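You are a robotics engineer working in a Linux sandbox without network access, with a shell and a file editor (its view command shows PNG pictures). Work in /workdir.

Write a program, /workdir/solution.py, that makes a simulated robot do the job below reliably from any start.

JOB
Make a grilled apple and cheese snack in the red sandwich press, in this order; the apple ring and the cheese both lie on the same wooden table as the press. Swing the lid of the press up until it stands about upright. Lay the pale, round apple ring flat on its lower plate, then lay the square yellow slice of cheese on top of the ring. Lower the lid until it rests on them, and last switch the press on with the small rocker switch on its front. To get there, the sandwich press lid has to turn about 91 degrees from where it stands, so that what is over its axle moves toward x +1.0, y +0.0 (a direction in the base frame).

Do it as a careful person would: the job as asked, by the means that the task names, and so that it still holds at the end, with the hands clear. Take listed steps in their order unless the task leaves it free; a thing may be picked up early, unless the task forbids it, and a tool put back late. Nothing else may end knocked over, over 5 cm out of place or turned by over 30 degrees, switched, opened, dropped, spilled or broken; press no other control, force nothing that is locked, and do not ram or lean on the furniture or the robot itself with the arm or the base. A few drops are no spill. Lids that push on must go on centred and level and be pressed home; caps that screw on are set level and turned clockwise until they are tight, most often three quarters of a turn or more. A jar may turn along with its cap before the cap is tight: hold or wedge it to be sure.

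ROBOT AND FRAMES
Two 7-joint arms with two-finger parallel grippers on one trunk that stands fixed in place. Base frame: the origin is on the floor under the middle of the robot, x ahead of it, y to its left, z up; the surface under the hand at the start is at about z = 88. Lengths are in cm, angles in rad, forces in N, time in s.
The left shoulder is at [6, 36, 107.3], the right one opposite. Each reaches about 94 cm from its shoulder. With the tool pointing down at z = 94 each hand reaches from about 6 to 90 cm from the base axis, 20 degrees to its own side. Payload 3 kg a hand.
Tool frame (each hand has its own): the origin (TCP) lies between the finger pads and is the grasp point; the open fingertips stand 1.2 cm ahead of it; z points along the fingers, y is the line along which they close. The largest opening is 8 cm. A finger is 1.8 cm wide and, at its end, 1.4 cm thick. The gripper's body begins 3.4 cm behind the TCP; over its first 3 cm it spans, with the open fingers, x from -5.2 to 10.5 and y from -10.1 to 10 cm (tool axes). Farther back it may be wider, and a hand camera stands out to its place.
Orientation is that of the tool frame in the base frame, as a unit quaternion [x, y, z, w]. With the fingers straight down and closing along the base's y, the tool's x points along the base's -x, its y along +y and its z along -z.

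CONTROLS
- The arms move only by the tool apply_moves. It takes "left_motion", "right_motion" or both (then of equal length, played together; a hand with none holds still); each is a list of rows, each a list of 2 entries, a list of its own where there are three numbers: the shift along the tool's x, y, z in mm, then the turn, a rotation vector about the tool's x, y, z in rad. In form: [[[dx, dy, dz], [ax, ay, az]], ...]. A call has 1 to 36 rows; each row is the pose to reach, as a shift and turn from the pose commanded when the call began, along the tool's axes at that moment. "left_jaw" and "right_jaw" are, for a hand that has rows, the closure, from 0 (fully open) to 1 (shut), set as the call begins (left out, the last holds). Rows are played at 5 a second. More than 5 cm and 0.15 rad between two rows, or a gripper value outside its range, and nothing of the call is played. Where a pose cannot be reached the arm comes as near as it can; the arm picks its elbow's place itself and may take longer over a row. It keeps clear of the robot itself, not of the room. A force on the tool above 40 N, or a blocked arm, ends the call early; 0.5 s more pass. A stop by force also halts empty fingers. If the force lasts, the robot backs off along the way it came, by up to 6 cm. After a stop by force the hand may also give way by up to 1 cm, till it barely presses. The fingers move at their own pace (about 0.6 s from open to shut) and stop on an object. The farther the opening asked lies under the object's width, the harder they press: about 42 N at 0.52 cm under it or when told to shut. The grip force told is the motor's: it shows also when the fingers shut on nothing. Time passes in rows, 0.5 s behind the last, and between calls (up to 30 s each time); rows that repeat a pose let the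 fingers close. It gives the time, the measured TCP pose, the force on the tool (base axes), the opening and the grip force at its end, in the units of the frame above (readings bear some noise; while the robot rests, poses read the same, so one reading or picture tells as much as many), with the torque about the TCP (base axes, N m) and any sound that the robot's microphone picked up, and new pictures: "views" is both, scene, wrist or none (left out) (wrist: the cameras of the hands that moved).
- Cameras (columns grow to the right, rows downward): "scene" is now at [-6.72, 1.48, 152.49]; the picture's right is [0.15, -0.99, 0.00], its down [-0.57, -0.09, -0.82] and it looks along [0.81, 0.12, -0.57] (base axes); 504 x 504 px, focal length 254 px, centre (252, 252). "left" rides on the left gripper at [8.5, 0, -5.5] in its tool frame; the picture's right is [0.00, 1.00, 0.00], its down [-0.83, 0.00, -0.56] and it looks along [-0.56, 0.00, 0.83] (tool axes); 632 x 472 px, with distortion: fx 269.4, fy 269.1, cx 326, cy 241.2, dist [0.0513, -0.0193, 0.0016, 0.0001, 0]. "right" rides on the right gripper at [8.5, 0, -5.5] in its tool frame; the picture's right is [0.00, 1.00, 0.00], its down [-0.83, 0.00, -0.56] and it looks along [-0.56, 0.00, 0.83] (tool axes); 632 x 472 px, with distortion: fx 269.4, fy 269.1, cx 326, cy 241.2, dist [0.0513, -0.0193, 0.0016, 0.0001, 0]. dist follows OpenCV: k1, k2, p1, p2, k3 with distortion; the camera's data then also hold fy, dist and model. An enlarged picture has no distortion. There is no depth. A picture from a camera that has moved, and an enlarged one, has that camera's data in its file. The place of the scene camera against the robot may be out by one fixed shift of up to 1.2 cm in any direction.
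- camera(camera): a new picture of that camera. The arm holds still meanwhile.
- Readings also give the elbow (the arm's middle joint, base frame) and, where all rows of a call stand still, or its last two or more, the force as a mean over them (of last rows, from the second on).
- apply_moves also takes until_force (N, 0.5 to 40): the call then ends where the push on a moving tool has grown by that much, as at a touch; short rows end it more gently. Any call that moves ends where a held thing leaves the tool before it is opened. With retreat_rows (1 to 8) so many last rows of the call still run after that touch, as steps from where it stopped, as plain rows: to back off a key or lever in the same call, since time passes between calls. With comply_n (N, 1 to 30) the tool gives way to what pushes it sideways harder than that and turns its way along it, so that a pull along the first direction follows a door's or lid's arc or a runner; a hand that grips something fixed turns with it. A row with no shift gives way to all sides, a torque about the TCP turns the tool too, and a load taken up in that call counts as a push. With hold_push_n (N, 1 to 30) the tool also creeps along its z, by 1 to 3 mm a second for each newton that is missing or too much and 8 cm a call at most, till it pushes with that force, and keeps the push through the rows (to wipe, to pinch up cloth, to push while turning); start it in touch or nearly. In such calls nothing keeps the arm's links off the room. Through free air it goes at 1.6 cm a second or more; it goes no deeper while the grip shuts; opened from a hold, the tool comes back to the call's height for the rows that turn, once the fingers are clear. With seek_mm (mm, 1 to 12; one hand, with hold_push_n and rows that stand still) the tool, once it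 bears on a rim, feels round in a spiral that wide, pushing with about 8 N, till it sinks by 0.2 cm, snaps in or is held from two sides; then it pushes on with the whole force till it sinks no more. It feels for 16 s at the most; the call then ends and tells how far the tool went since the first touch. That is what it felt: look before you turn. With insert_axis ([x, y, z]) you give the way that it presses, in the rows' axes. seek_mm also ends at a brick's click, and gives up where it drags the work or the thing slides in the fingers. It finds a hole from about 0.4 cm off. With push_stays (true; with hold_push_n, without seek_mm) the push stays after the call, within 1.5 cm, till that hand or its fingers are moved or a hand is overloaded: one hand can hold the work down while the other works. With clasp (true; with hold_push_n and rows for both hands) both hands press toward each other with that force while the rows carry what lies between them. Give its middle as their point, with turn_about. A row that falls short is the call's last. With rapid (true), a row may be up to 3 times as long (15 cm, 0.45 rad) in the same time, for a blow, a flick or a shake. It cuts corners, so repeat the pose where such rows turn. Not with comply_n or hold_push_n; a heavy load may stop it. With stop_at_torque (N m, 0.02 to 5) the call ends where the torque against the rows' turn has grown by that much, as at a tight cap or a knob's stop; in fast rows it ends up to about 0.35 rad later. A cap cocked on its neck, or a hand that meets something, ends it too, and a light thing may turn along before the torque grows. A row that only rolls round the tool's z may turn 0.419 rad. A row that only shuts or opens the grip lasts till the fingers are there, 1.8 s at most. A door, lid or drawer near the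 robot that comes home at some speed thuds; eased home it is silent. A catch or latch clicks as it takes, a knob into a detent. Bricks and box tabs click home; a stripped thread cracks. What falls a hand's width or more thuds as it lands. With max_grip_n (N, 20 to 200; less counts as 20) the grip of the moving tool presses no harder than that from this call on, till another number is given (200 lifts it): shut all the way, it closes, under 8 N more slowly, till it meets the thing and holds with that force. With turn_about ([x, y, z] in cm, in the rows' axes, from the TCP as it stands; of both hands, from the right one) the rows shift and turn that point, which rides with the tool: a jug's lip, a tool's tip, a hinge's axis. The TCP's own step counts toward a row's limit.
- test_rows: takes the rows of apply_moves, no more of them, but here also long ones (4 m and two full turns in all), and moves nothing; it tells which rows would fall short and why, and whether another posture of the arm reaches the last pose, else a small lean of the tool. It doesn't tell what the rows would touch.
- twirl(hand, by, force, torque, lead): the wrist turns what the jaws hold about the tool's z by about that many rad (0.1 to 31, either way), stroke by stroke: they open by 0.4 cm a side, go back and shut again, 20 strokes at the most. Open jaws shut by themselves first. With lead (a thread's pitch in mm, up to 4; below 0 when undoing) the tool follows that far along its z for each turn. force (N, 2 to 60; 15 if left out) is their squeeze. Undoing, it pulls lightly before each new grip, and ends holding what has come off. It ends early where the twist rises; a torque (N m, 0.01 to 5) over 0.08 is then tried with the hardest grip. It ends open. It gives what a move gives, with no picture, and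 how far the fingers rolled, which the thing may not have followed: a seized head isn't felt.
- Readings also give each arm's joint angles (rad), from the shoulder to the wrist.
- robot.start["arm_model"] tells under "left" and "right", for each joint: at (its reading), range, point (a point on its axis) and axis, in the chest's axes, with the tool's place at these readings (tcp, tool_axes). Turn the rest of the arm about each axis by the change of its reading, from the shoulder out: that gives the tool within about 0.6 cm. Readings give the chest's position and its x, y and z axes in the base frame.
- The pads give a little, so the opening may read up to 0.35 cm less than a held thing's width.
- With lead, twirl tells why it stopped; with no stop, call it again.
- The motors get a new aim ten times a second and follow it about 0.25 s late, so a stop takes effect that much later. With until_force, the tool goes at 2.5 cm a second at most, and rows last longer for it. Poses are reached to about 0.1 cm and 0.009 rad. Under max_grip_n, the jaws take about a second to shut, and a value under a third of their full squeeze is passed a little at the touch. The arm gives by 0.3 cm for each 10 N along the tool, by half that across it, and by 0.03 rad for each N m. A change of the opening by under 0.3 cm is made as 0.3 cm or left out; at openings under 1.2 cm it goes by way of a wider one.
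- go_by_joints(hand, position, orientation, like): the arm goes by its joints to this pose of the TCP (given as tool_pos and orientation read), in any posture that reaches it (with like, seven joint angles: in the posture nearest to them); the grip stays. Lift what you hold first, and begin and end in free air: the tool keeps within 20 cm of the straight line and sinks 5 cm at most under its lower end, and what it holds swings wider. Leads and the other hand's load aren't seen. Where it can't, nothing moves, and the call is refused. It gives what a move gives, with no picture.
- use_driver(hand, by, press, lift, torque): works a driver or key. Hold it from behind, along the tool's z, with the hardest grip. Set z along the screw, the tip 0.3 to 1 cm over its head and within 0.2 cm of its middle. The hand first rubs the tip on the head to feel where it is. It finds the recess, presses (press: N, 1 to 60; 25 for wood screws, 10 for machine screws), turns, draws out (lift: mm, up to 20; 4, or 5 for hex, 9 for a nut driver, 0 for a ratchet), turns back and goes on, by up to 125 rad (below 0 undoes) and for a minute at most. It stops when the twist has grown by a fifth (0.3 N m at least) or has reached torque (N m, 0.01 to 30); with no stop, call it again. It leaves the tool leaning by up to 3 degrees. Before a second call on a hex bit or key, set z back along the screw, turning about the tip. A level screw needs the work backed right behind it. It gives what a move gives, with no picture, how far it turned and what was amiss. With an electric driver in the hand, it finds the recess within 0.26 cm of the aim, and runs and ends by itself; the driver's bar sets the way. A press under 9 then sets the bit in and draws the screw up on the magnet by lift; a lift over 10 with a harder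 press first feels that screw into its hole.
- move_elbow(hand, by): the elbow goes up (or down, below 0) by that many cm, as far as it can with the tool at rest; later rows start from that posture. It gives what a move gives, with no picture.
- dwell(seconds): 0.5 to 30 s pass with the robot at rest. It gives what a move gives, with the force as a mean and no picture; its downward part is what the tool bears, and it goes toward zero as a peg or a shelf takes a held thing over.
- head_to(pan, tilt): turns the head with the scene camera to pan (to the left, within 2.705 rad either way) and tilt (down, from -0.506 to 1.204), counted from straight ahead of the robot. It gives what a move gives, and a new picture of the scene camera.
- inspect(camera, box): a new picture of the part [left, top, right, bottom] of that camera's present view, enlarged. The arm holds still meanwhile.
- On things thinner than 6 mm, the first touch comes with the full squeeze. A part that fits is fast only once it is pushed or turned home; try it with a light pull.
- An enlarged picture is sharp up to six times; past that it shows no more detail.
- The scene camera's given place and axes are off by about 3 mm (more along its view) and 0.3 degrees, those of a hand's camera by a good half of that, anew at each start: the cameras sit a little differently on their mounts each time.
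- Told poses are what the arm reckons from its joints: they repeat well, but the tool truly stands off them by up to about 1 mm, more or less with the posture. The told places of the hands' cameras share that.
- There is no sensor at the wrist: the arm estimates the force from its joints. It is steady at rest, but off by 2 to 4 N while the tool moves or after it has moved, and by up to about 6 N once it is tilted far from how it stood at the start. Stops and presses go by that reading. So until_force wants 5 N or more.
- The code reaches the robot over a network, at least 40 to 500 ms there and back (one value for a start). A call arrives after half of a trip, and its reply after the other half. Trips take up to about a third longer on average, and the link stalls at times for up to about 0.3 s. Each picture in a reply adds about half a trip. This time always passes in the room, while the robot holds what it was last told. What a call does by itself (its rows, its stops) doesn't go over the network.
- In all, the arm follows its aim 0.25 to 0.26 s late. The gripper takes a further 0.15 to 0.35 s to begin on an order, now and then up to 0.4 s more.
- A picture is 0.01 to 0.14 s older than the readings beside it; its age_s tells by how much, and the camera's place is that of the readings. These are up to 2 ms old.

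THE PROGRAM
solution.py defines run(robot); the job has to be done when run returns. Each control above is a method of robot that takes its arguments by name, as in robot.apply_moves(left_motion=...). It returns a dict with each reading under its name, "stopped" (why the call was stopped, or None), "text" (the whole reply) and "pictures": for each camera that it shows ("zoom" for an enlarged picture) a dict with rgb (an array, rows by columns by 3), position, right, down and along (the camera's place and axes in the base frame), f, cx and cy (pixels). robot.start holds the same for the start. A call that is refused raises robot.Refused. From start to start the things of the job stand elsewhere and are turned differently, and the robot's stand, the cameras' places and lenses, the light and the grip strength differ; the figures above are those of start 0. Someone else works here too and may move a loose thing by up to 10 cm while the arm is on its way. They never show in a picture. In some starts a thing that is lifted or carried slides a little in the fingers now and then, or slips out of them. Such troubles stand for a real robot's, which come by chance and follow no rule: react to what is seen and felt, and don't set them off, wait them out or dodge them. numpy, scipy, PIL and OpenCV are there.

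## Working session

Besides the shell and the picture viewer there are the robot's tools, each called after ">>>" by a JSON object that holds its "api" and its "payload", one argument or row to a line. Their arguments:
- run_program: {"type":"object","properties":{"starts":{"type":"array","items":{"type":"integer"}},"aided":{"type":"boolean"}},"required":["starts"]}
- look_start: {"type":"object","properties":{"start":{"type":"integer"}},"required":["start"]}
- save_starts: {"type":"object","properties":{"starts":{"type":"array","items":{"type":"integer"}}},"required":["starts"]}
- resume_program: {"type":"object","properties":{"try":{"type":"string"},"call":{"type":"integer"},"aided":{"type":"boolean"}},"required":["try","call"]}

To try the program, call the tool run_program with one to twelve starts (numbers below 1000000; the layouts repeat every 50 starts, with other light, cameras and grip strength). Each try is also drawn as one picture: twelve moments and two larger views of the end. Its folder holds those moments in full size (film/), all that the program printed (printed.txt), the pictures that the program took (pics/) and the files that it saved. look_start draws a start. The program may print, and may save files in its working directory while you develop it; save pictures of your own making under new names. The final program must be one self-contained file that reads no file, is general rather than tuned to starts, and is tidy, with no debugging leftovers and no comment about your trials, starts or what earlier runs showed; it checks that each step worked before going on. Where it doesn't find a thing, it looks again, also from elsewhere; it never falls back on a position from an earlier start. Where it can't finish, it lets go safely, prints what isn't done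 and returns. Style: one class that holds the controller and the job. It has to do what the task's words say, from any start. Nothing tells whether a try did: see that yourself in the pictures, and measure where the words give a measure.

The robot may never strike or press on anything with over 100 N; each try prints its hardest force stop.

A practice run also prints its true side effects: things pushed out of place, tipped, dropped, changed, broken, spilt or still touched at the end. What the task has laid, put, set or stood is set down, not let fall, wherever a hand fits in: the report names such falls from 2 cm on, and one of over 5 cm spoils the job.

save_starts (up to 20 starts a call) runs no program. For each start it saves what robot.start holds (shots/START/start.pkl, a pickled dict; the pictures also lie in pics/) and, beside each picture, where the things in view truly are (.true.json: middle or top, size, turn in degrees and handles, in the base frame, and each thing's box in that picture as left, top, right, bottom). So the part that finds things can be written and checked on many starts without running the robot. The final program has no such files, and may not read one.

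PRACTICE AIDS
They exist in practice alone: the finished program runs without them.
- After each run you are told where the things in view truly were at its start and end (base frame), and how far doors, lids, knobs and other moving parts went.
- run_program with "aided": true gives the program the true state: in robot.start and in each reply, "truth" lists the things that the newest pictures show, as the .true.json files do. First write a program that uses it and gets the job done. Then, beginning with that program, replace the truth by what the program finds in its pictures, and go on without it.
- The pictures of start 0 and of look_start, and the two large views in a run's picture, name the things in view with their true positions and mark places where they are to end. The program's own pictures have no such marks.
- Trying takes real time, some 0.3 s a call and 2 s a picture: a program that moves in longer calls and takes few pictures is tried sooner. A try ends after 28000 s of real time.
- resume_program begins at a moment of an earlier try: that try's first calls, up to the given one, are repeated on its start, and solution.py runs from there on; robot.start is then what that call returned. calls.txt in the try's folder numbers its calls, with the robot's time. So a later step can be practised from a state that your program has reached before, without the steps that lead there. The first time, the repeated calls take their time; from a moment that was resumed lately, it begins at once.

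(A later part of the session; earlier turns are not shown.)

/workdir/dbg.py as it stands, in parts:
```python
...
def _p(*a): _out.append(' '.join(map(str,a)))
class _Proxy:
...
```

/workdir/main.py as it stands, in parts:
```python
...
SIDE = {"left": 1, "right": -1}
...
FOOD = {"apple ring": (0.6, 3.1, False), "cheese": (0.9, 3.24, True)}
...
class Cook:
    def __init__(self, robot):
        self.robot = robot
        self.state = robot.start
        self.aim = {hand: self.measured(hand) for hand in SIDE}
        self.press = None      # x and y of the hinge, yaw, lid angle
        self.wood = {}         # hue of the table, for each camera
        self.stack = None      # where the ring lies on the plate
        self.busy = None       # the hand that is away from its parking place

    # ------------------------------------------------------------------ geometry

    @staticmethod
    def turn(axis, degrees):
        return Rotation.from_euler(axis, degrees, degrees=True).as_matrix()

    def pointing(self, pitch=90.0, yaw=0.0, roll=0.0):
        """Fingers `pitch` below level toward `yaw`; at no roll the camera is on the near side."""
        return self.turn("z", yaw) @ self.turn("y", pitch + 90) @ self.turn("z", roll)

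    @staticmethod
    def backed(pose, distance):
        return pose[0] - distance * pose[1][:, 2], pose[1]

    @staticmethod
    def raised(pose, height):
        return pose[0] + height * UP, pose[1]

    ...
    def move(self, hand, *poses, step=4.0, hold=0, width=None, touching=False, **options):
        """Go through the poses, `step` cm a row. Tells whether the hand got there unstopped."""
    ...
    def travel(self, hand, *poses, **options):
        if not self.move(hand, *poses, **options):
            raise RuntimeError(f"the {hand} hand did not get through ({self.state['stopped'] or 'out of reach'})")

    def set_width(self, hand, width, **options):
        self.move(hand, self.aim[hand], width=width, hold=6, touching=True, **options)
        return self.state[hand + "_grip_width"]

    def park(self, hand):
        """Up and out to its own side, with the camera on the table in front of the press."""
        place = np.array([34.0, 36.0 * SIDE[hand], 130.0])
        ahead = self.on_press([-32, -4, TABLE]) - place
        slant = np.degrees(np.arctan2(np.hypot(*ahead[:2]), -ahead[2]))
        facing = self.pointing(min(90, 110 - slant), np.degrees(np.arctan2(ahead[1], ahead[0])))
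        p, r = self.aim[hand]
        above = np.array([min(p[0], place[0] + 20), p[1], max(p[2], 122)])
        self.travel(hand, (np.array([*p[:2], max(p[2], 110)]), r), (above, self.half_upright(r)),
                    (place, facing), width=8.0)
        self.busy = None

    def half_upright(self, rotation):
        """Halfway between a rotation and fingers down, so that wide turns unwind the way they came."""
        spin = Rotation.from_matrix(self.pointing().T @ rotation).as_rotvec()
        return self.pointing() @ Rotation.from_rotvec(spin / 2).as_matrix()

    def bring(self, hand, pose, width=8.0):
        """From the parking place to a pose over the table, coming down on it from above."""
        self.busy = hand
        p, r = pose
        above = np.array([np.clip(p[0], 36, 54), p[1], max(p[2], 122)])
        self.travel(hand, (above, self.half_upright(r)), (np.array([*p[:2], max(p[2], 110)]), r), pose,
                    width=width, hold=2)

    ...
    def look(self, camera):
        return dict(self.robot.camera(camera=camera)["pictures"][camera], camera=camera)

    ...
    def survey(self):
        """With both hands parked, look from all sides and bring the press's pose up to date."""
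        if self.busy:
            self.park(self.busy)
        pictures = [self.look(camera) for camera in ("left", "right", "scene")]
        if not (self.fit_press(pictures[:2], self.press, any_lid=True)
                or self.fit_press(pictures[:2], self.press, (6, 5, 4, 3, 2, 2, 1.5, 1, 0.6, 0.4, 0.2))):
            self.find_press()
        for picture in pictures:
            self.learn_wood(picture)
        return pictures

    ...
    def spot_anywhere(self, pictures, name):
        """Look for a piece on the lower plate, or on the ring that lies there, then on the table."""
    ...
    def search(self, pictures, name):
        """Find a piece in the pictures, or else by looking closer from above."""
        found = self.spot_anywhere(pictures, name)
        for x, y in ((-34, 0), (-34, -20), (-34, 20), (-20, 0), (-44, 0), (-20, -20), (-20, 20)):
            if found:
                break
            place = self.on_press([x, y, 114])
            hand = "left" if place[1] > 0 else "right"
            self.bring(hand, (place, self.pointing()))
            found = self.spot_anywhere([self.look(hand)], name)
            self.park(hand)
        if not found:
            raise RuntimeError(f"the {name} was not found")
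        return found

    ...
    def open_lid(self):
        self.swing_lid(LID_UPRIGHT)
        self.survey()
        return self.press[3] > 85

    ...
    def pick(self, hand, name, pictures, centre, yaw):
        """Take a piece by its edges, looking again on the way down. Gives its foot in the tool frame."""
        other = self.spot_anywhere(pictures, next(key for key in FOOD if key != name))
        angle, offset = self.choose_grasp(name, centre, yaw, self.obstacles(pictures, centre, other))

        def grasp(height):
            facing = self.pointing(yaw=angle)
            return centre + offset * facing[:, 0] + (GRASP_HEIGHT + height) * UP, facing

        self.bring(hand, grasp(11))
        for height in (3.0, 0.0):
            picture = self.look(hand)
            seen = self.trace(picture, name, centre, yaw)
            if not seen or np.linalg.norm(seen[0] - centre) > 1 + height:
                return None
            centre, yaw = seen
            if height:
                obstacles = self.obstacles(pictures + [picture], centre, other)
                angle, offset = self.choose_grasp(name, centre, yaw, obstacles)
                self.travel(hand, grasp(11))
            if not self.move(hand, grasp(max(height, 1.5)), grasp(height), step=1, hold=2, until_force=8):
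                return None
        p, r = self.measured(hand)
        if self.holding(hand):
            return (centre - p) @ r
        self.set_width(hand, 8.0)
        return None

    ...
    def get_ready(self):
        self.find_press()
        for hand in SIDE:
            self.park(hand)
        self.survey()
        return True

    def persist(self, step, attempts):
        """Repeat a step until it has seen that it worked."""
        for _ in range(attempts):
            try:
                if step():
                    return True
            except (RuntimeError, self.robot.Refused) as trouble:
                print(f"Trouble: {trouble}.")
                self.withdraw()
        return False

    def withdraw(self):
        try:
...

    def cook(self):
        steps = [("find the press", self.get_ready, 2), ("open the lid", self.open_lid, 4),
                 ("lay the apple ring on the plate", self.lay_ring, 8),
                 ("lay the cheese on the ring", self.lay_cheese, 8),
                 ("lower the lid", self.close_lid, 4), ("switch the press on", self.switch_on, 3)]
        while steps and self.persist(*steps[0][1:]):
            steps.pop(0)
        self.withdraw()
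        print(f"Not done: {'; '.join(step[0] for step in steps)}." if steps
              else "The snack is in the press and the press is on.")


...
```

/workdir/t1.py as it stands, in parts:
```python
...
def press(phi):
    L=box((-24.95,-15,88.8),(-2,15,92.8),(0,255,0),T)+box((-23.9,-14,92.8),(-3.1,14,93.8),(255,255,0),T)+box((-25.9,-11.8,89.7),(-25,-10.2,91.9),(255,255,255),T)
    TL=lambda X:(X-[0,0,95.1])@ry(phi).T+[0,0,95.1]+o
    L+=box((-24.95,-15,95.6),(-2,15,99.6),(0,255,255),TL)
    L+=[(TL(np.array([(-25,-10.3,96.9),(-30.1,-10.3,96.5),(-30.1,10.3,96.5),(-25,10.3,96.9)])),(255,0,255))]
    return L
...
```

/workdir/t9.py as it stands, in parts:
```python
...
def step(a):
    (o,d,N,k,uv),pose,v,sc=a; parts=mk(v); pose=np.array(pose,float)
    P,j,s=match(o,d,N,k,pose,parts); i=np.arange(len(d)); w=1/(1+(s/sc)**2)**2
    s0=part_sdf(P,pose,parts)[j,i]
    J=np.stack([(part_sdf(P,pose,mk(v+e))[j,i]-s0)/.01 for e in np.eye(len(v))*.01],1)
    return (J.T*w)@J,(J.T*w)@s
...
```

```bash
cd /workdir && sed -n '/#29 /,/#46 /p' runs/013_start66/log.txt | sed -E 's/q=\[[^]]*\]//' | grep -v fit_press | cut -c1-150; echo; sed -n '/#47 /,/#70 /p' runs/013_start69/log.txt | sed -E 's/q=\[[^]]*\]//' | grep -v fit_press| cut -c1-150; echo;  sed -n '/#30 /,/#40 /p' runs/013_start73/log.txt | sed -E 's/q=\[[^]]*\]//' | grep -v fit_press| cut -c1-150
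```

```text
#47 t=89 r n=6 [40.54, -7.44, 89.37] F[-2.6, 1.0, 1.2] w=8.01 g=0.1   
#48 t=92 r n=7 [40.54, -7.44, 89.36] F[-2.7, 1.0, 1.2] w=6.47 g=20.8   
#49 t=96 r n=18 [60.61, -4.86, 97.83] F[-3.4, -0.7, 0.8] w=5.87 g=0.2  STOP stopped in row 17 (right hand): the held thing left the tool; the commande
#50 t=98 r n=7 [60.64, -4.9, 97.84] F[-3.1, 0.2, 0.0] w=0.95 g=0.0   
#51 t=101 r n=7 [60.65, -4.9, 97.84] F[-3.1, 0.1, 0.0] w=8.01 g=0.1   
#52 t=103 r n=7 [60.61, -4.82, 106.82] F[0.1, 0.7, -3.1] w=8.01 g=0.0   
   > trace cheese right share 1.00 [58.85, -5.01, 94.4] moved [-1.75, -0.05] yaw -1 err [-0.15, 0.09, -0.05] tyaw -1.0 (0.3s)
#54 t=107 r n=15 [33.98, -35.98, 129.97] F[-1.4, 1.3, -1.5] w=8.01 g=0.1   
   > spot apple ring left r42 NONE true [60.7, -5.0, 94.1] (0.1s)
   > spot apple ring right r42 NONE true [60.7, -5.0, 94.1] (0.1s)
   > spot apple ring scene r42 NONE true [60.7, -5.0, 94.1] (0.1s)
   > spot cheese left r9 [59.4, -5.26, 94.4] e=0.96 err [0.4, -0.16, -0.05] dyaw 1 (0.0s)
   > spot apple ring left r42 NONE true [60.7, -5.0, 94.1] (0.1s)
   > spot apple ring right r42 NONE true [60.7, -5.0, 94.1] (0.1s)
   > spot apple ring scene r42 NONE true [60.7, -5.0, 94.1] (0.1s)
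   > choose_grasp [0.0, 0.0] room 1.50 n=109 (0.0s)
#58 t=113 r n=17 [59.4, -5.45, 106.62] F[-0.7, -0.5, 0.0] w=8.01 g=0.1   
   > trace cheese right share 1.00 [58.8, -4.96, 94.4] moved [-0.6, 0.3] yaw -2 err [-0.2, 0.14, -0.05] tyaw -1.0 (0.3s)
   > choose_grasp [-2.0, 0.0] room 1.50 n=51 (0.0s)
#60 t=114 r n=1 [58.74, -4.98, 106.73] F[-1.1, -1.4, 0.4] w=8.01 g=0.1   
#61 t=119 r n=11 [58.82, -5.0, 98.76] F[-1.2, -0.7, -0.6] w=8.01 g=0.1   
   > trace cheese right share 0.95 [58.9, -4.96, 94.4] moved [0.1, 0.0] yaw -1 err [-0.1, 0.14, -0.05] tyaw -1.0 (0.3s)
#63 t=122 r n=6 [58.9, -4.93, 95.77] F[-3.4, 1.1, 1.2] w=8.01 g=0.1   
#64 t=124 r n=7 [58.9, -4.94, 95.78] F[-3.6, 1.0, 2.0] w=6.47 g=21.3   
#65 t=126 r n=5 [60.59, -4.94, 97.76] F[-2.2, 0.0, -0.8] w=6.47 g=20.8   
#66 t=128 r n=7 [60.59, -4.95, 97.76] F[-2.2, 0.0, -0.8] w=6.47 g=21.0   
#67 t=130 r n=7 [60.6, -4.97, 95.87] F[-1.9, 0.2, 1.4] w=6.47 g=20.3   
#68 t=132 r n=7 [60.6, -4.97, 95.88] F[-1.9, 0.2, 1.9] w=7.96 g=0.0   
#69 t=134 r n=7 [60.58, -4.96, 104.84] F[-0.5, 2.1, -1.5] w=7.96 g=0.0   
   > trace cheese right share 1.00 [60.6, -4.91, 94.4] moved [0.0, 0.05] yaw -1 err [-0.1, 0.09, -0.05] tyaw 0.0 (0.3s)
#71 t=139 r n=16 [33.88, -35.85, 130.03] F[-0.1, 2.1, -0.7] w=7.96 g=0.1   
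#75 t=145 r n=20 [72.15, -10.76, 129.48] F[0.4, 0.3, -1.3] w=4.16 g=0.0   
#77 t=146 r n=2 [77.57, -10.55, 126.34] F[0.3, 0.8, -0.2] w=4.16 g=0.0   
#78 t=149 r n=9 [81.06, -10.65, 124.33] F[-0.3, -0.1, 0.7] w=4.16 g=0.0   
#79 t=152 r n=7 [81.06, -10.63, 124.36] F[0.7, 0.0, 1.1] w=2.18 g=18.1   
#80 t=154 r n=7 [81.06, -10.63, 124.36] F[-0.1, -0.1, 0.5] w=2.68 g=0.1   
#81 t=162 r n=36 [44.93, -10.62, 101.0] F[-3.3, -0.1, -3.2] w=2.75 g=2.4   
#82 t=166 r n=18 [44.41, -10.59, 96.83] F[0.3, 0.7, 2.2] w=3.65 g=0.0   
#83 t=168 r n=7 [44.42, -10.59, 96.82] F[0.2, 0.7, 2.3] w=4.44 g=0.1   
#84 t=170 r n=6 [38.04, -10.64, 105.73] F[-0.8, 2.1, -0.5] w=4.44 g=0.0   
#85 t=174 r n=16 [33.94, -36.08, 130.04] F[0.8, 0.1, -1.8] w=8.01 g=0.0   
#89 t=183 l n=32 [37.95, -19.09, 96.76] F[-1.7, -0.9, -1.1] w=8.01 g=0.1   
#91 t=188 l n=12 [46.48, -20.33, 91.57] F[-1.6, 0.7, -1.9] w=8.01 g=0.0   
#92 t=190 l n=5 [47.38, -20.41, 91.61] F[-4.5, 0.5, 0.6] w=8.01 g=0.1   
#93 t=191 l n=2 [47.4, -20.44, 91.48] F[-7.2, 1.5, 2.0] w=8.01 g=0.0   
#94 t=192 l n=2 [47.4, -20.47, 91.43] F[-9.9, 1.0, 0.7] w=8.01 g=0.0   
#95 t=193 l n=2 [47.39, -20.55, 91.35] F[-11.8, 1.8, 1.1] w=8.01 g=0.0   
#96 t=194 l n=2 [47.59, -20.57, 91.22] F[-9.0, 1.0, -1.9] w=8.01 g=0.0   heard: click
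#97 t=196 l n=9 [38.01, -19.15, 96.93] F[-0.5, -2.0, -1.3] w=8.01 g=0.0   
#98 t=203 l n=31 [34.44, -13.44, 101.96] F[-1.0, -0.6, 1.6] w=8.01 g=0.0   
   > lamp_lit True [232.14, 7.7] true 7.0 (0.3s)
#100 t=208 l n=19 [34.07, 36.04, 129.91] F[1.3, -1.1, -0.6] w=8.01 g=0.1   

#30 t=63 r n=6 [32.16, -8.55, 89.4] F[-0.7, 0.0, -0.5] w=7.98 g=0.0   
#31 t=67 r n=7 [32.16, -8.55, 89.4] F[-0.7, -0.1, -0.5] w=5.59 g=19.3   
#32 t=70 r n=23 [37.55, -7.97, 97.23] F[-1.1, -0.3, 0.3] w=4.33 g=0.0  STOP stopped in row 7 (right hand): the held thing left the tool; the commanded
#33 t=72 r n=7 [37.57, -7.97, 97.23] F[-0.7, -0.3, 0.4] w=0.0 g=1.3   
#34 t=75 r n=7 [37.57, -7.97, 97.23] F[-0.7, -0.2, 0.4] w=7.98 g=0.0   
#35 t=77 r n=7 [37.54, -7.97, 106.25] F[0.9, -0.6, -0.3] w=7.98 g=0.1   
   > trace apple ring right share 0.22 NONE at [65.3, -5.2, 93.8] err [29.9, 3.1, 5.8] tyaw -139.0 (0.0s)
#37 t=80 r n=12 [34.03, -36.02, 129.94] F[-0.6, -0.4, -1.4] w=7.98 g=0.1   
   > spot apple ring left r42 [34.75, -8.49, 88.0] e=0.31 err [-0.65, -0.19, 0.0] dyaw -41 (0.1s)
   > spot cheese left r42 [47.32, -1.64, 88.0] e=0.53 err [-0.58, -0.24, 0.05] dyaw -1 (0.1s)
   > choose_grasp [0.0, 0.0] room 1.50 n=376 (0.0s)
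#41 t=88 r n=18 [34.84, -8.65, 100.25] F[-0.5, 0.7, 0.4] w=7.98 g=0.0   
   > trace apple ring right share 1.00 [35.3, -8.24, 88.0] moved [0.55, 0.25] yaw 90 err [-0.1, 0.06, 0.0] tyaw -139.0 (0.1s)
   > choose_grasp [-20.0, 0.0] room 1.50 n=404 (0.0s)
#43 t=90 r n=3 [35.39, -8.21, 100.37] F[-0.5, -0.7, 0.0] w=7.98 g=0.1   
#44 t=94 r n=12 [35.24, -8.18, 92.3] F[0.6, -1.1, 1.4] w=7.98 g=0.1   
   > trace apple ring right share 1.00 [35.4, -8.24, 88.0] moved [0.1, 0.0] yaw 90 err [0.0, 0.06, 0.0] tyaw -139.0 (0.0s)
#46 t=97 r n=6 [35.37, -8.34, 89.33] F[-0.1, 0.6, 0.5] w=7.98 g=0.0   
#47 t=101 r n=7 [35.37, -8.34, 89.34] F[-0.2, 0.6, 0.5] w=5.78 g=17.2   
#48 t=106 r n=22 [65.34, -5.23, 97.25] F[-0.5, 0.5, -0.8] w=5.78 g=18.1   
#49 t=108 r n=7 [65.33, -5.23, 97.24] F[-0.7, 0.5, -0.8] w=5.78 g=18.4   
#50 t=111 r n=8 [65.34, -5.26, 95.17] F[0.0, 1.0, 0.1] w=5.78 g=18.2   
#51 t=113 r n=7 [65.34, -5.26, 95.17] F[0.0, 1.0, 0.1] w=7.94 g=0.1   
#52 t=116 r n=7 [65.35, -5.27, 104.14] F[-0.7, -0.1, -1.6] w=7.94 g=0.1   
   > trace apple ring right share 1.00 [65.24, -5.25, 93.8] moved [-0.1, -0.05] yaw -1 err [-0.06, -0.05, 0.0] tyaw -119.0 (0.0s)
#54 t=120 r n=17 [34.04, -36.3, 129.92] F[-0.6, -0.9, -0.8] w=7.94 g=0.0   
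   > spot apple ring left r12 [64.78, -5.92, 93.8] e=0.49 err [-0.52, -0.72, 0.0] dyaw -34 (0.0s)
   > spot cheese left r42 [47.32, -1.68, 88.0] e=0.50 err [-0.58, -0.28, 0.05] dyaw 0 (0.1s)
   > spot apple ring left r12 [64.78, -5.92, 93.8] e=0.49 err [-0.52, -0.72, 0.0] dyaw -34 (0.0s)
   > choose_grasp [14.04, -1.0] room 1.41 n=1615 (0.1s)
#58 t=127 r n=18 [48.17, -1.27, 100.33] F[-0.2, 0.0, 0.3] w=7.94 g=0.0   
   > trace cheese right share 1.00 [47.92, -1.33, 88.0] moved [0.6, 0.35] yaw 14 err [0.02, 0.07, 0.05] tyaw 14.0 (0.3s)
   > choose_grasp [14.04, 0.0] room 1.11 n=1675 (0.1s)
#60 t=129 r n=1 [47.96, -1.35, 100.37] F[0.0, -0.2, -0.1] w=7.94 g=0.1   
#61 t=134 r n=12 [47.85, -1.32, 92.34] F[-0.7, 1.1, 0.6] w=7.94 g=0.1   
   > trace cheese right share 1.00 [47.82, -1.38, 88.0] moved [-0.1, -0.05] yaw 13 err [-0.08, 0.02, 0.05] tyaw 14.0 (0.3s)
#63 t=137 r n=6 [47.84, -1.38, 89.36] F[0.4, 0.7, 0.0] w=7.94 g=0.1   
#64 t=140 r n=7 [47.85, -1.38, 89.37] F[0.5, 0.7, 0.0] w=6.46 g=19.7   
#65 t=144 r n=16 [65.28, -5.33, 97.79] F[-0.2, -0.7, -1.2] w=6.46 g=20.6   
#66 t=147 r n=7 [65.27, -5.33, 97.8] F[-0.2, -0.7, -1.2] w=6.46 g=20.3   
#67 t=149 r n=7 [65.25, -5.21, 95.76] F[-1.4, -0.5, 0.7] w=6.46 g=20.7   
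#68 t=151 r n=7 [65.24, -5.22, 95.76] F[-1.1, -0.6, 0.0] w=7.94 g=0.0   
#69 t=153 r n=7 [65.23, -5.18, 104.81] F[0.5, 0.0, -1.4] w=7.94 g=0.0   
   > trace cheese right share 1.00 [65.24, -5.2, 94.4] moved [0.0, 0.05] yaw -2 err [-0.06, 0.0, -0.05] tyaw -1.0 (0.3s)
#71 t=158 r n=17 [33.87, -35.92, 130.01] F[-0.8, -0.2, -0.6] w=7.94 g=0.0   
#75 t=165 r n=19 [76.11, -11.0, 129.8] F[-0.1, -0.8, 1.0] w=4.14 g=0.0   
#77 t=167 r n=2 [82.62, -10.43, 126.35] F[-0.8, -1.2, 0.0] w=4.14 g=0.1   
#78 t=170 r n=9 [86.13, -10.6, 124.41] F[-0.2, -1.3, 2.0] w=4.14 g=0.1   
#79 t=173 r n=7 [86.15, -10.63, 124.37] F[-0.4, -1.1, 1.9] w=2.2 g=16.3   
#80 t=176 r n=7 [86.15, -10.63, 124.37] F[-0.4, -1.4, 1.7] w=2.7 g=0.1   
#81 t=184 r n=36 [49.95, -10.52, 101.06] F[-1.1, -0.2, -2.6] w=2.74 g=1.7   
#82 t=188 r n=18 [49.41, -10.57, 96.87] F[0.5, -0.9, 2.7] w=3.65 g=0.8   
#83 t=190 r n=7 [49.42, -10.56, 96.86] F[0.2, -0.8, 2.8] w=4.45 g=0.1   
#84 t=192 r n=6 [43.15, -10.6, 105.79] F[0.2, -1.2, 0.7] w=4.45 g=0.1   
#85 t=197 r n=17 [33.9, -35.82, 130.07] F[-0.3, -1.2, 0.1] w=8.02 g=0.1   
#89 t=204 l n=33 [42.91, -19.28, 119.78] F[0.9, 0.4, 0.5] w=8.02 g=0.1   left hand out of reach, approached as far as the arm can: row 18 (row 18: the
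#90 t=212 l n=23 [34.18, 36.1, 129.86] F[1.0, -0.8, -1.9] w=8.02 g=0.1   
#91 t=217 l n=33 [43.15, -19.21, 119.58] F[0.2, 1.4, -1.1] w=8.02 g=0.0   left hand out of reach, approached as far as the arm can: row 18 (row 18: th
#92 t=218 l n=23 [43.14, -19.35, 120.28] F[1.9, 0.4, -1.4] w=8.02 g=0.1   left hand out of reach, approached as far as the arm can: row 4 (row 4: the 
#93 t=220 l n=19 [42.86, -19.29, 119.87] F[2.3, 1.5, 1.0] w=8.02 g=0.0   left hand out of reach, approached as far as the arm can: row 4 (row 4: the a
#94 t=226 l n=23 [34.02, 36.05, 129.89] F[1.7, -0.2, -1.0] w=8.02 g=0.1   
```

View /workdir/runs/013_start73/film.png

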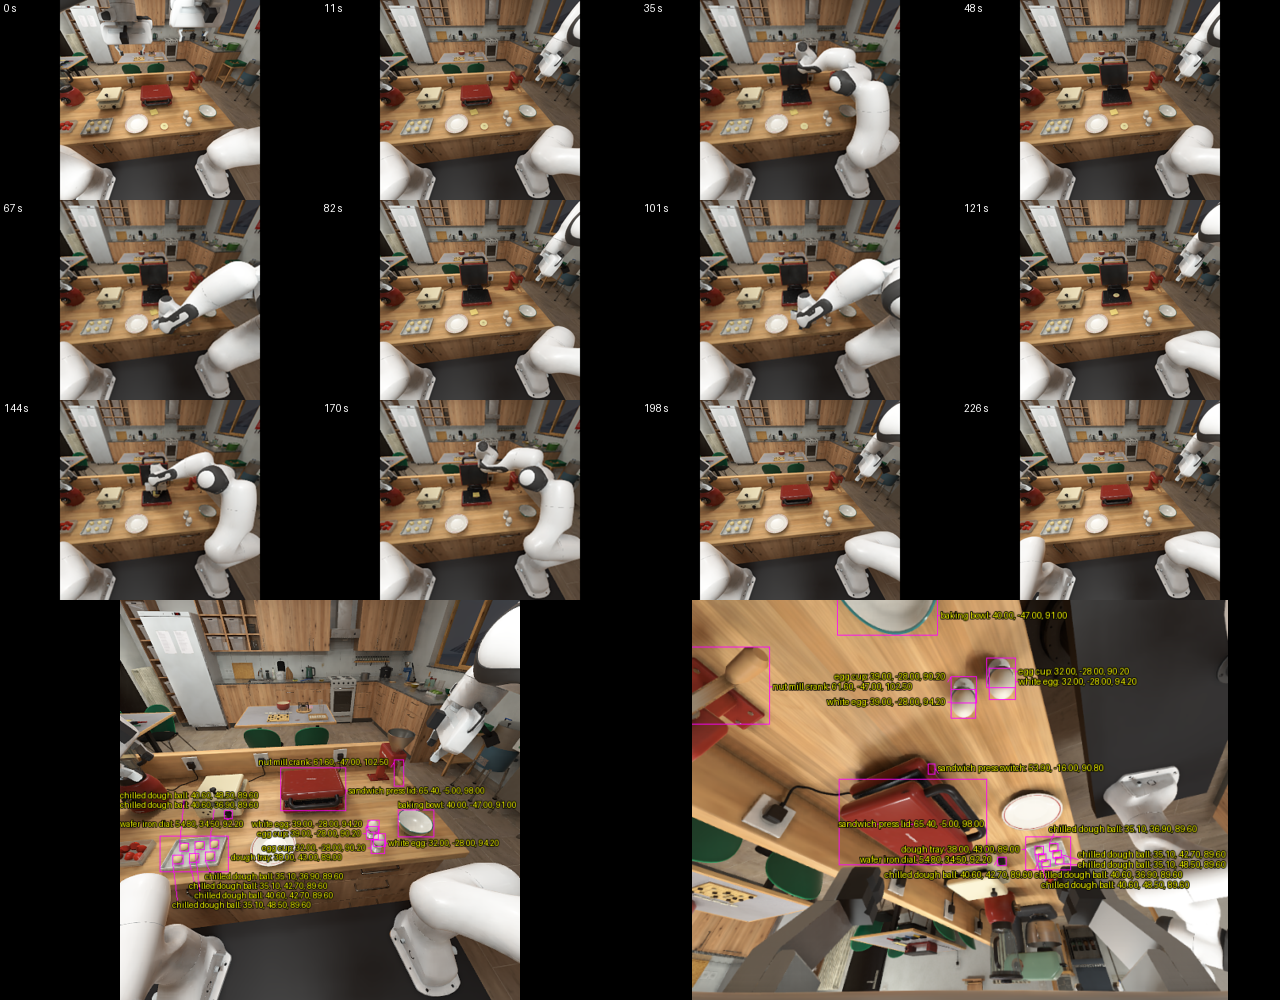

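```bash
cd /workdir && python - <<'E'
s=open('main.py').read()
def rep(a,b):
    global s
    assert s.count(a)==1,(s.count(a),a); s=s.replace(a,b)
rep("        self.busy = None       # the hand that is away from its parking place","        self.away = []         # the hands that have left their parking places")
rep("def park(self, hand):","def park(self, hand, outward=0.0):")
rep("[34.0, 36.0 * SIDE[hand], 130.0]","[34.0, (36.0 + outward) * SIDE[hand], 130.0]")
rep('''                    (place, facing), width=8.0)
        self.busy = None
''','''                    (place, facing), width=8.0)

    def withdraw(self):
        while self.away:
            self.park(self.away[-1])
            self.away.pop()
''')
rep('''        """From the parking place to a pose over the table, coming down on it from above."""
        self.busy = hand
        p, r = pose
''','''        """Come down on a pose from above. The other hand makes room if that is on its side."""
        p, r = pose
        other, crossing = self.other(SIDE, hand), -SIDE[hand] * p[1]
        if crossing > 6:
            self.park(other, crossing)
        self.away = [other, hand] if crossing > 6 or other in self.away else [hand]
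''')
rep('''    @staticmethod
    def turn(axis''','''    @staticmethod
    def other(pair, one):
        return next(key for key in pair if key != one)

    @staticmethod
    def turn(axis''')
rep("next(key for key in FOOD if key != name)","self.other(FOOD, name)")
rep('''        if self.busy:
            self.park(self.busy)
        pictures = [''','''        self.withdraw()
        pictures = [''')
rep('''            found = self.spot_anywhere([self.look(hand)], name)
            self.park(hand)''','''            found = self.spot_anywhere([self.look(hand)], name)
            self.withdraw()''')
a=s.index("    def persist"); b=s.index("    def cook(self)")
s=s[:a]+'''    def persist(self, step, attempts):
        """Repeat a step until it has seen that it worked."""
        for _ in range(attempts):
            try:
                self.withdraw()
                if step():
                    return True
            except (RuntimeError, self.robot.Refused) as trouble:
                print(f"Trouble: {trouble}.")
        return False

'''+s[b:]
rep('''        self.withdraw()
        print(f"Not done''','''        self.persist(lambda: True, 2)
        print(f"Not done''')
open('main.py','w').write(s)
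E
cat > ex8.py <<'E'


_put=Cook.put
def run(robot):
    p=_Proxy(robot); c=Cook(p)
    T={t['name']:t for t in robot.start['truth']}
    k=int(round(abs(T['apple ring']['yaw'])))
    plan={'apple ring':DROP[k][0],'cheese':DROP[k][1]}
    def put(self,hand,foot,goal):
        name='apple ring' if self.stack is None else 'cheese'
        d=plan.pop(name,None)
        if d is None: return _put(self,hand,foot,goal)
        q,r=self.aim[hand]; z=goal[2]+3.4; a=np.array([*q[:2],z]); b=np.array([*goal[:2],z])
        if d=='on':
            m=np.array([*T['raclette cheese']['centre'][:2],z])+[1.5,1,0]
        else:
            m=a+(b-a)*(self.press[0]-d-a[0])/(b[0]-a[0])
        self.move(hand,(a,r),(m,self.half_upright(r)),step=2,hold=2)
        self.set_width(hand,8.0); _p('DROPPED',name,d)
        self.travel(hand,self.raised(self.aim[hand],9),step=2,hold=2)
    Cook.put=put
    try:
        c.get_ready(); c.open_lid()
        for st in (c.lay_ring,c.lay_cheese):
            if not c.persist(st,3): print('FAILED',st.__name__); break
    finally: pickle.dump(p.log,open('log.pkl','wb')); open('log.txt','w').write('\n'.join(_out)+'\n')
DROP={139:(24.3,25.5),109:(25.5,24.3),167:(26.5,27.3),20:(27.5,26.3),44:('on',23.3),106:(23.5,18)}
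E
cat main.py dbg.py ex8.py > solution.py; python -c "import solution"
```

```text
(no output)
```

>>> {"api": "run_program", "payload": {
  "starts": [123,124,106,107,112,110],
  "aided": true
}}

```text
start 123: the program ran to its end; ended at 184 s after 84 calls; force stops 0; side effects: apple ring was dropped, not set down; apple ring was let fall 7 cm into its place; picture: runs/014_start123/film.png
truly, at the start (base frame, cm): sandwich press lid middle [65.3, -5.0, 97.3], turned to -0.0 degrees (shut 0.0, open 100.0); apple ring middle [32.2, -8.6, 88.3], turned -139.0 degrees; raclette cheese middle [47.9, -1.4, 88.4], turned 14.0 degrees; sandwich press switch middle [53.9, -16.0, 90.8], turned to -7.0 degrees (shut -7.0, open 7.0)
truly, at the end (base frame, cm): sandwich press lid middle [83.9, -5.0, 108.6], turned to 100.0 degrees (shut 0.0, open 100.0); apple ring middle [50.0, -6.5, 88.8], turned -39.0 degrees; second sandwich press plate top [65.9, -5.0, 93.8], turned -90.0 degrees; raclette cheese middle [47.9, -1.4, 88.4], turned 14.0 degrees; sandwich press switch middle [53.9, -16.0, 90.8], turned to -7.0 degrees (shut -7.0, open 7.0); white egg middle [32.0, -28.0, 94.2], turned -91.0 degrees; white egg middle [39.0, -28.0, 94.2], turned -91.0 degrees; chilled dough ball middle [35.1, 36.9, 89.6], turned -91.0 degrees; nut mill crank middle [61.6, -47.0, 102.5], turned to 0.0 degrees (shut 0.0, open 360.0); chilled dough ball middle [35.1, 42.7, 89.6], turned -91.0 degrees; chilled dough ball middle [40.6, 36.9, 89.6], turned -91.0 degrees; egg cup middle [32.0, -28.0, 90.2], turned -90.0 degrees; chilled dough ball middle [40.6, 42.7, 89.6], turned -91.0 degrees; baking bowl middle [40.0, -47.0, 91.0], turned 144.0 degrees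; egg cup middle [39.0, -28.0, 90.2], turned -90.0 degrees; chilled dough ball middle [35.1, 48.5, 89.6], turned -91.0 degrees
truly, parts that move: sandwich press lid turns from 0 (shut) to 100 (open) degrees: -0 at the start, -0 to 100 on the way, 100 at the end; sandwich press switch turns from -7 (shut) to 7 (open) degrees: -7 at the start, -7 to -7 on the way, -7 at the end; wafer iron dial turns from 0 (shut) to 60 (open) degrees: 0 at the start, 0 to 0 on the way, 0 at the end; nut mill crank turns from 0 (shut) to 360 (open) degrees: 0 at the start, 0 to 0 on the way, 0 at the end; top tin drawer slides from 0 (shut) to 410 (open) mm: 0 at the start, 0 to 0 on the way, 0 at the end; wafer iron lid turns from 0 (shut) to 100 (open) degrees: -0 at the start, -0 to -0 on the way, -0 at the end
Trouble: the apple ring was not found.
Trouble: the apple ring was not found.
FAILED lay_ring

start 124: the program ran to its end; ended at 208 s after 84 calls; force stops 0; side effects: apple ring was dropped, not set down; apple ring was let fall 8 cm into its place; picture: runs/014_start124/film.png
truly, at the start (base frame, cm): sandwich press lid middle [65.3, -5.0, 97.3], turned to -0.0 degrees (shut 0.0, open 100.0); apple ring middle [29.9, -13.0, 88.3], turned 109.0 degrees; raclette cheese middle [31.8, -3.5, 88.4], turned -105.0 degrees; sandwich press switch middle [53.9, -16.0, 90.8], turned to -7.0 degrees (shut -7.0, open 7.0)
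truly, at the end (base frame, cm): sandwich press lid middle [83.9, -5.0, 108.6], turned to 100.0 degrees (shut 0.0, open 100.0); apple ring middle [48.9, -7.8, 88.3], turned 89.0 degrees; second sandwich press plate top [65.9, -5.0, 93.8], turned -90.0 degrees; raclette cheese middle [31.8, -3.5, 88.4], turned -105.0 degrees; sandwich press switch middle [53.9, -16.0, 90.8], turned to -7.0 degrees (shut -7.0, open 7.0); white egg middle [32.0, -28.0, 94.2], turned -91.0 degrees; white egg middle [39.0, -28.0, 94.2], turned -91.0 degrees; chilled dough ball middle [35.1, 36.9, 89.6], turned -91.0 degrees; nut mill crank middle [61.6, -47.0, 102.5], turned to 0.0 degrees (shut 0.0, open 360.0); chilled dough ball middle [40.6, 36.9, 89.6], turned -91.0 degrees; chilled dough ball middle [35.1, 42.7, 89.6], turned -91.0 degrees; egg cup middle [32.0, -28.0, 90.2], turned -90.0 degrees; baking bowl middle [40.0, -47.0, 91.0], turned 144.0 degrees; chilled dough ball middle [40.6, 42.7, 89.6], turned -91.0 degrees; egg cup middle [39.0, -28.0, 90.2], turned -90.0 degrees; chilled dough ball middle [35.1, 48.5, 89.6], turned -91.0 degrees
truly, parts that move: sandwich press lid turns from 0 (shut) to 100 (open) degrees: -0 at the start, -0 to 100 on the way, 100 at the end; sandwich press switch turns from -7 (shut) to 7 (open) degrees: -7 at the start, -7 to -7 on the way, -7 at the end; wafer iron dial turns from 0 (shut) to 60 (open) degrees: 0 at the start, 0 to 0 on the way, 0 at the end; nut mill crank turns from 0 (shut) to 360 (open) degrees: 0 at the start, 0 to 0 on the way, 0 at the end; top tin drawer slides from 0 (shut) to 410 (open) mm: 0 at the start, 0 to 0 on the way, 0 at the end; wafer iron lid turns from 0 (shut) to 100 (open) degrees: -0 at the start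, -0 to -0 on the way, -0 at the end
Trouble: the apple ring was not found.
Trouble: the apple ring was not found.
FAILED lay_ring

start 106: the program ran to its end; ended at 188 s after 86 calls; force stops 0; side effects: apple ring was let fall 5 cm into its place; picture: runs/014_start106/film.png
truly, at the start (base frame, cm): sandwich press lid middle [70.3, 5.0, 97.3], turned to -0.0 degrees (shut 0.0, open 100.0); apple ring middle [35.6, -9.3, 88.3], turned 167.0 degrees; raclette cheese middle [54.0, -4.2, 88.4], turned 108.0 degrees; sandwich press switch middle [58.9, -6.0, 90.8], turned to -7.0 degrees (shut -7.0, open 7.0)
truly, at the end (base frame, cm): sandwich press lid middle [88.9, 5.0, 108.6], turned to 100.0 degrees (shut 0.0, open 100.0); apple ring middle [57.7, -0.4, 91.4], turned -173.0 degrees; second sandwich press plate top [70.9, 5.0, 93.8], turned -90.0 degrees; raclette cheese middle [54.0, -4.2, 88.4], turned 109.0 degrees; sandwich press switch middle [58.9, -6.0, 90.8], turned to -7.0 degrees (shut -7.0, open 7.0); white egg middle [37.0, -18.0, 94.2], turned -91.0 degrees; baking bowl middle [45.0, -37.0, 91.0], turned 144.0 degrees; white egg middle [44.0, -18.0, 94.2], turned -91.0 degrees; chilled dough ball middle [40.1, 46.9, 89.6], turned -91.0 degrees; nut mill crank middle [66.6, -37.0, 102.5], turned to 0.0 degrees (shut 0.0, open 360.0); chilled dough ball middle [45.6, 46.9, 89.6], turned -91.0 degrees; wafer plate middle [42.0, 23.0, 89.2], turned -90.0 degrees; chilled dough ball middle [40.1, 52.7, 89.6], turned -91.0 degrees; egg cup middle [37.0, -18.0, 90.2], turned -90.0 degrees
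truly, parts that move: sandwich press lid turns from 0 (shut) to 100 (open) degrees: -0 at the start, -0 to 100 on the way, 100 at the end; sandwich press switch turns from -7 (shut) to 7 (open) degrees: -7 at the start, -7 to -7 on the way, -7 at the end; nut mill crank turns from 0 (shut) to 360 (open) degrees: 0 at the start, 0 to 0 on the way, 0 at the end; wafer iron dial turns from 0 (shut) to 60 (open) degrees: 0 at the start, 0 to 0 on the way, 0 at the end; top tin drawer slides from 0 (shut) to 410 (open) mm: 0 at the start, 0 to 0 on the way, 0 at the end; wafer iron lid turns from 0 (shut) to 100 (open) degrees: -0 at the start, -0 to -0 on the way, -0 at the end; middle tin drawer slides from 0 (shut) to 410 (open) mm: 0 at the start, 0 to 0 on the way, 0 at the end
Trouble: the apple ring was not found.
Trouble: the apple ring was not found.
FAILED lay_ring

start 107: the program ran to its end; ended at 175 s after 84 calls; force stops 0; side effects: apple ring was dropped, not set down; apple ring was let fall 7 cm into its place; picture: runs/014_start107/film.png
truly, at the start (base frame, cm): sandwich press lid middle [65.3, -5.0, 97.3], turned to -0.0 degrees (shut 0.0, open 100.0); apple ring middle [29.2, -18.7, 88.3], turned 20.0 degrees; raclette cheese middle [44.9, -7.3, 88.4], turned -144.0 degrees; sandwich press switch middle [53.9, -16.0, 90.8], turned to -7.0 degrees (shut -7.0, open 7.0)
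truly, at the end (base frame, cm): sandwich press lid middle [83.9, -5.0, 108.6], turned to 100.0 degrees (shut 0.0, open 100.0); apple ring middle [51.2, -10.6, 88.3], turned 18.0 degrees; second sandwich press plate top [65.9, -5.0, 93.8], turned -90.0 degrees; raclette cheese middle [44.9, -7.3, 88.4], turned -144.0 degrees; sandwich press switch middle [53.9, -16.0, 90.8], turned to -7.0 degrees (shut -7.0, open 7.0); white egg middle [32.0, -28.0, 94.2], turned -91.0 degrees; white egg middle [39.0, -28.0, 94.2], turned -91.0 degrees; chilled dough ball middle [35.1, 36.9, 89.6], turned -91.0 degrees; nut mill crank middle [61.6, -47.0, 102.5], turned to 0.0 degrees (shut 0.0, open 360.0); chilled dough ball middle [40.6, 36.9, 89.6], turned -91.0 degrees; chilled dough ball middle [35.1, 42.7, 89.6], turned -91.0 degrees; egg cup middle [32.0, -28.0, 90.2], turned -90.0 degrees; chilled dough ball middle [40.6, 42.7, 89.6], turned -91.0 degrees; baking bowl middle [40.0, -47.0, 91.0], turned 144.0 degrees; egg cup middle [39.0, -28.0, 90.2], turned -90.0 degrees; chilled dough ball middle [35.1, 48.5, 89.6], turned -91.0 degrees
truly, parts that move: sandwich press lid turns from 0 (shut) to 100 (open) degrees: -0 at the start, -0 to 100 on the way, 100 at the end; sandwich press switch turns from -7 (shut) to 7 (open) degrees: -7 at the start, -7 to -7 on the way, -7 at the end; wafer iron dial turns from 0 (shut) to 60 (open) degrees: 0 at the start, 0 to 0 on the way, 0 at the end; nut mill crank turns from 0 (shut) to 360 (open) degrees: 0 at the start, 0 to 0 on the way, 0 at the end; top tin drawer slides from 0 (shut) to 410 (open) mm: 0 at the start, 0 to 0 on the way, 0 at the end; wafer iron lid turns from 0 (shut) to 100 (open) degrees: -0 at the start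, -0 to -0 on the way, -0 at the end
Trouble: the apple ring was not found.
Trouble: the apple ring was not found.
FAILED lay_ring

start 112: the program ran to its end; ended at 134 s after 57 calls; force stops 0; side effects: apple ring was dropped, not set down; apple ring was let fall 7 cm into its place; picture: runs/014_start112/film.png
truly, at the start (base frame, cm): sandwich press lid middle [70.3, 5.0, 97.3], turned to -0.0 degrees (shut 0.0, open 100.0); apple ring middle [34.6, -8.5, 88.3], turned 44.0 degrees; raclette cheese middle [51.4, -1.4, 88.4], turned -65.0 degrees; sandwich press switch middle [58.9, -6.0, 90.8], turned to -7.0 degrees (shut -7.0, open 7.0)
truly, at the end (base frame, cm): sandwich press lid middle [88.9, 5.0, 108.6], turned to 100.0 degrees (shut 0.0, open 100.0); apple ring middle [52.5, -0.2, 89.2], turned 78.0 degrees; second sandwich press plate top [70.9, 5.0, 93.8], turned -90.0 degrees; raclette cheese middle [51.4, -1.4, 88.4], turned -65.0 degrees; sandwich press switch middle [58.9, -6.0, 90.8], turned to -7.0 degrees (shut -7.0, open 7.0); sandwich press middle [72.6, 5.0, 91.4], turned -90.0 degrees; white egg middle [44.0, -18.0, 94.2], turned -91.0 degrees; egg cup middle [44.0, -18.0, 90.2], turned -90.0 degrees; white egg middle [37.0, -18.0, 94.2], turned -91.0 degrees; egg cup middle [37.0, -18.0, 90.2], turned -90.0 degrees; wafer plate middle [42.0, 23.0, 89.2], turned -90.0 degrees; top tin drawer middle [53.7, -20.0, 73.1], slid to 0.0 (shut 0.0, open 41.0); baking bowl middle [45.0, -37.0, 91.0], turned 144.0 degrees; nut mill crank middle [66.6, -37.0, 102.5], turned to 0.0 degrees (shut 0.0, open 360.0); sandwich press cord middle [92.3, -10.9, 89.4]
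truly, parts that move: sandwich press lid turns from 0 (shut) to 100 (open) degrees: -0 at the start, -0 to 100 on the way, 100 at the end; sandwich press switch turns from -7 (shut) to 7 (open) degrees: -7 at the start, -7 to -7 on the way, -7 at the end; nut mill crank turns from 0 (shut) to 360 (open) degrees: 0 at the start, 0 to 0 on the way, 0 at the end; wafer iron dial turns from 0 (shut) to 60 (open) degrees: 0 at the start, 0 to 0 on the way, 0 at the end; top tin drawer slides from 0 (shut) to 410 (open) mm: 0 at the start, 0 to 0 on the way, 0 at the end; wafer iron lid turns from 0 (shut) to 100 (open) degrees: -0 at the start, -0 to -0 on the way, -0 at the end; middle tin drawer slides from 0 (shut) to 410 (open) mm: 0 at the start, 0 to 0 on the way, 0 at the end
FAILED lay_ring

start 110: the program ran to its end; ended at 182 s after 84 calls; force stops 0; side effects: apple ring was dropped, not set down; apple ring was let fall 5 cm into its place; picture: runs/014_start110/film.png
truly, at the start (base frame, cm): sandwich press lid middle [65.3, 0.0, 97.3], turned to -0.0 degrees (shut 0.0, open 100.0); apple ring middle [29.2, -1.6, 88.3], turned -106.0 degrees; raclette cheese middle [47.9, -6.3, 88.4], turned -168.0 degrees; sandwich press switch middle [53.9, -11.0, 90.8], turned to -7.0 degrees (shut -7.0, open 7.0); nut mill crank middle [61.6, -42.0, 102.5], turned to 0.0 degrees (shut 0.0, open 360.0)
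truly, at the end (base frame, cm): sandwich press lid middle [83.9, 0.0, 108.6], turned to 100.0 degrees (shut 0.0, open 100.0); apple ring middle [52.2, -0.4, 90.5], turned -103.0 degrees; second sandwich press plate top [65.9, 0.0, 93.8], turned -90.0 degrees; raclette cheese middle [47.9, -6.3, 88.4], turned -168.0 degrees; sandwich press switch middle [53.9, -11.0, 90.8], turned to -7.0 degrees (shut -7.0, open 7.0); white egg middle [32.0, -23.0, 94.2], turned -91.0 degrees; white egg middle [39.0, -23.0, 94.2], turned -91.0 degrees; nut mill crank middle [61.6, -42.0, 102.5], turned to 0.0 degrees (shut 0.0, open 360.0); baking bowl middle [40.0, -42.0, 91.0], turned 144.0 degrees; chilled dough ball middle [35.1, 41.9, 89.6], turned -91.0 degrees; chilled dough ball middle [40.6, 41.9, 89.6], turned -91.0 degrees; chilled dough ball middle [35.1, 47.7, 89.6], turned -91.0 degrees; egg cup middle [32.0, -23.0, 90.2], turned -90.0 degrees; chilled dough ball middle [40.6, 47.7, 89.6], turned -91.0 degrees; egg cup middle [39.0, -23.0, 90.2], turned -90.0 degrees; wafer iron dial middle [54.8, 39.5, 92.2], turned to 0.0 degrees (shut 0.0, open 60.0)
truly, parts that move: sandwich press lid turns from 0 (shut) to 100 (open) degrees: -0 at the start, -0 to 100 on the way, 100 at the end; sandwich press switch turns from -7 (shut) to 7 (open) degrees: -7 at the start, -7 to -7 on the way, -7 at the end; nut mill crank turns from 0 (shut) to 360 (open) degrees: 0 at the start, 0 to 0 on the way, 0 at the end; wafer iron dial turns from 0 (shut) to 60 (open) degrees: 0 at the start, 0 to 0 on the way, 0 at the end; top tin drawer slides from 0 (shut) to 410 (open) mm: 0 at the start, 0 to 0 on the way, 0 at the end; wafer iron lid turns from 0 (shut) to 100 (open) degrees: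 -0 at the start, -0 to -0 on the way, -0 at the end
Trouble: the apple ring was not found.
Trouble: the apple ring was not found.
FAILED lay_ring
```

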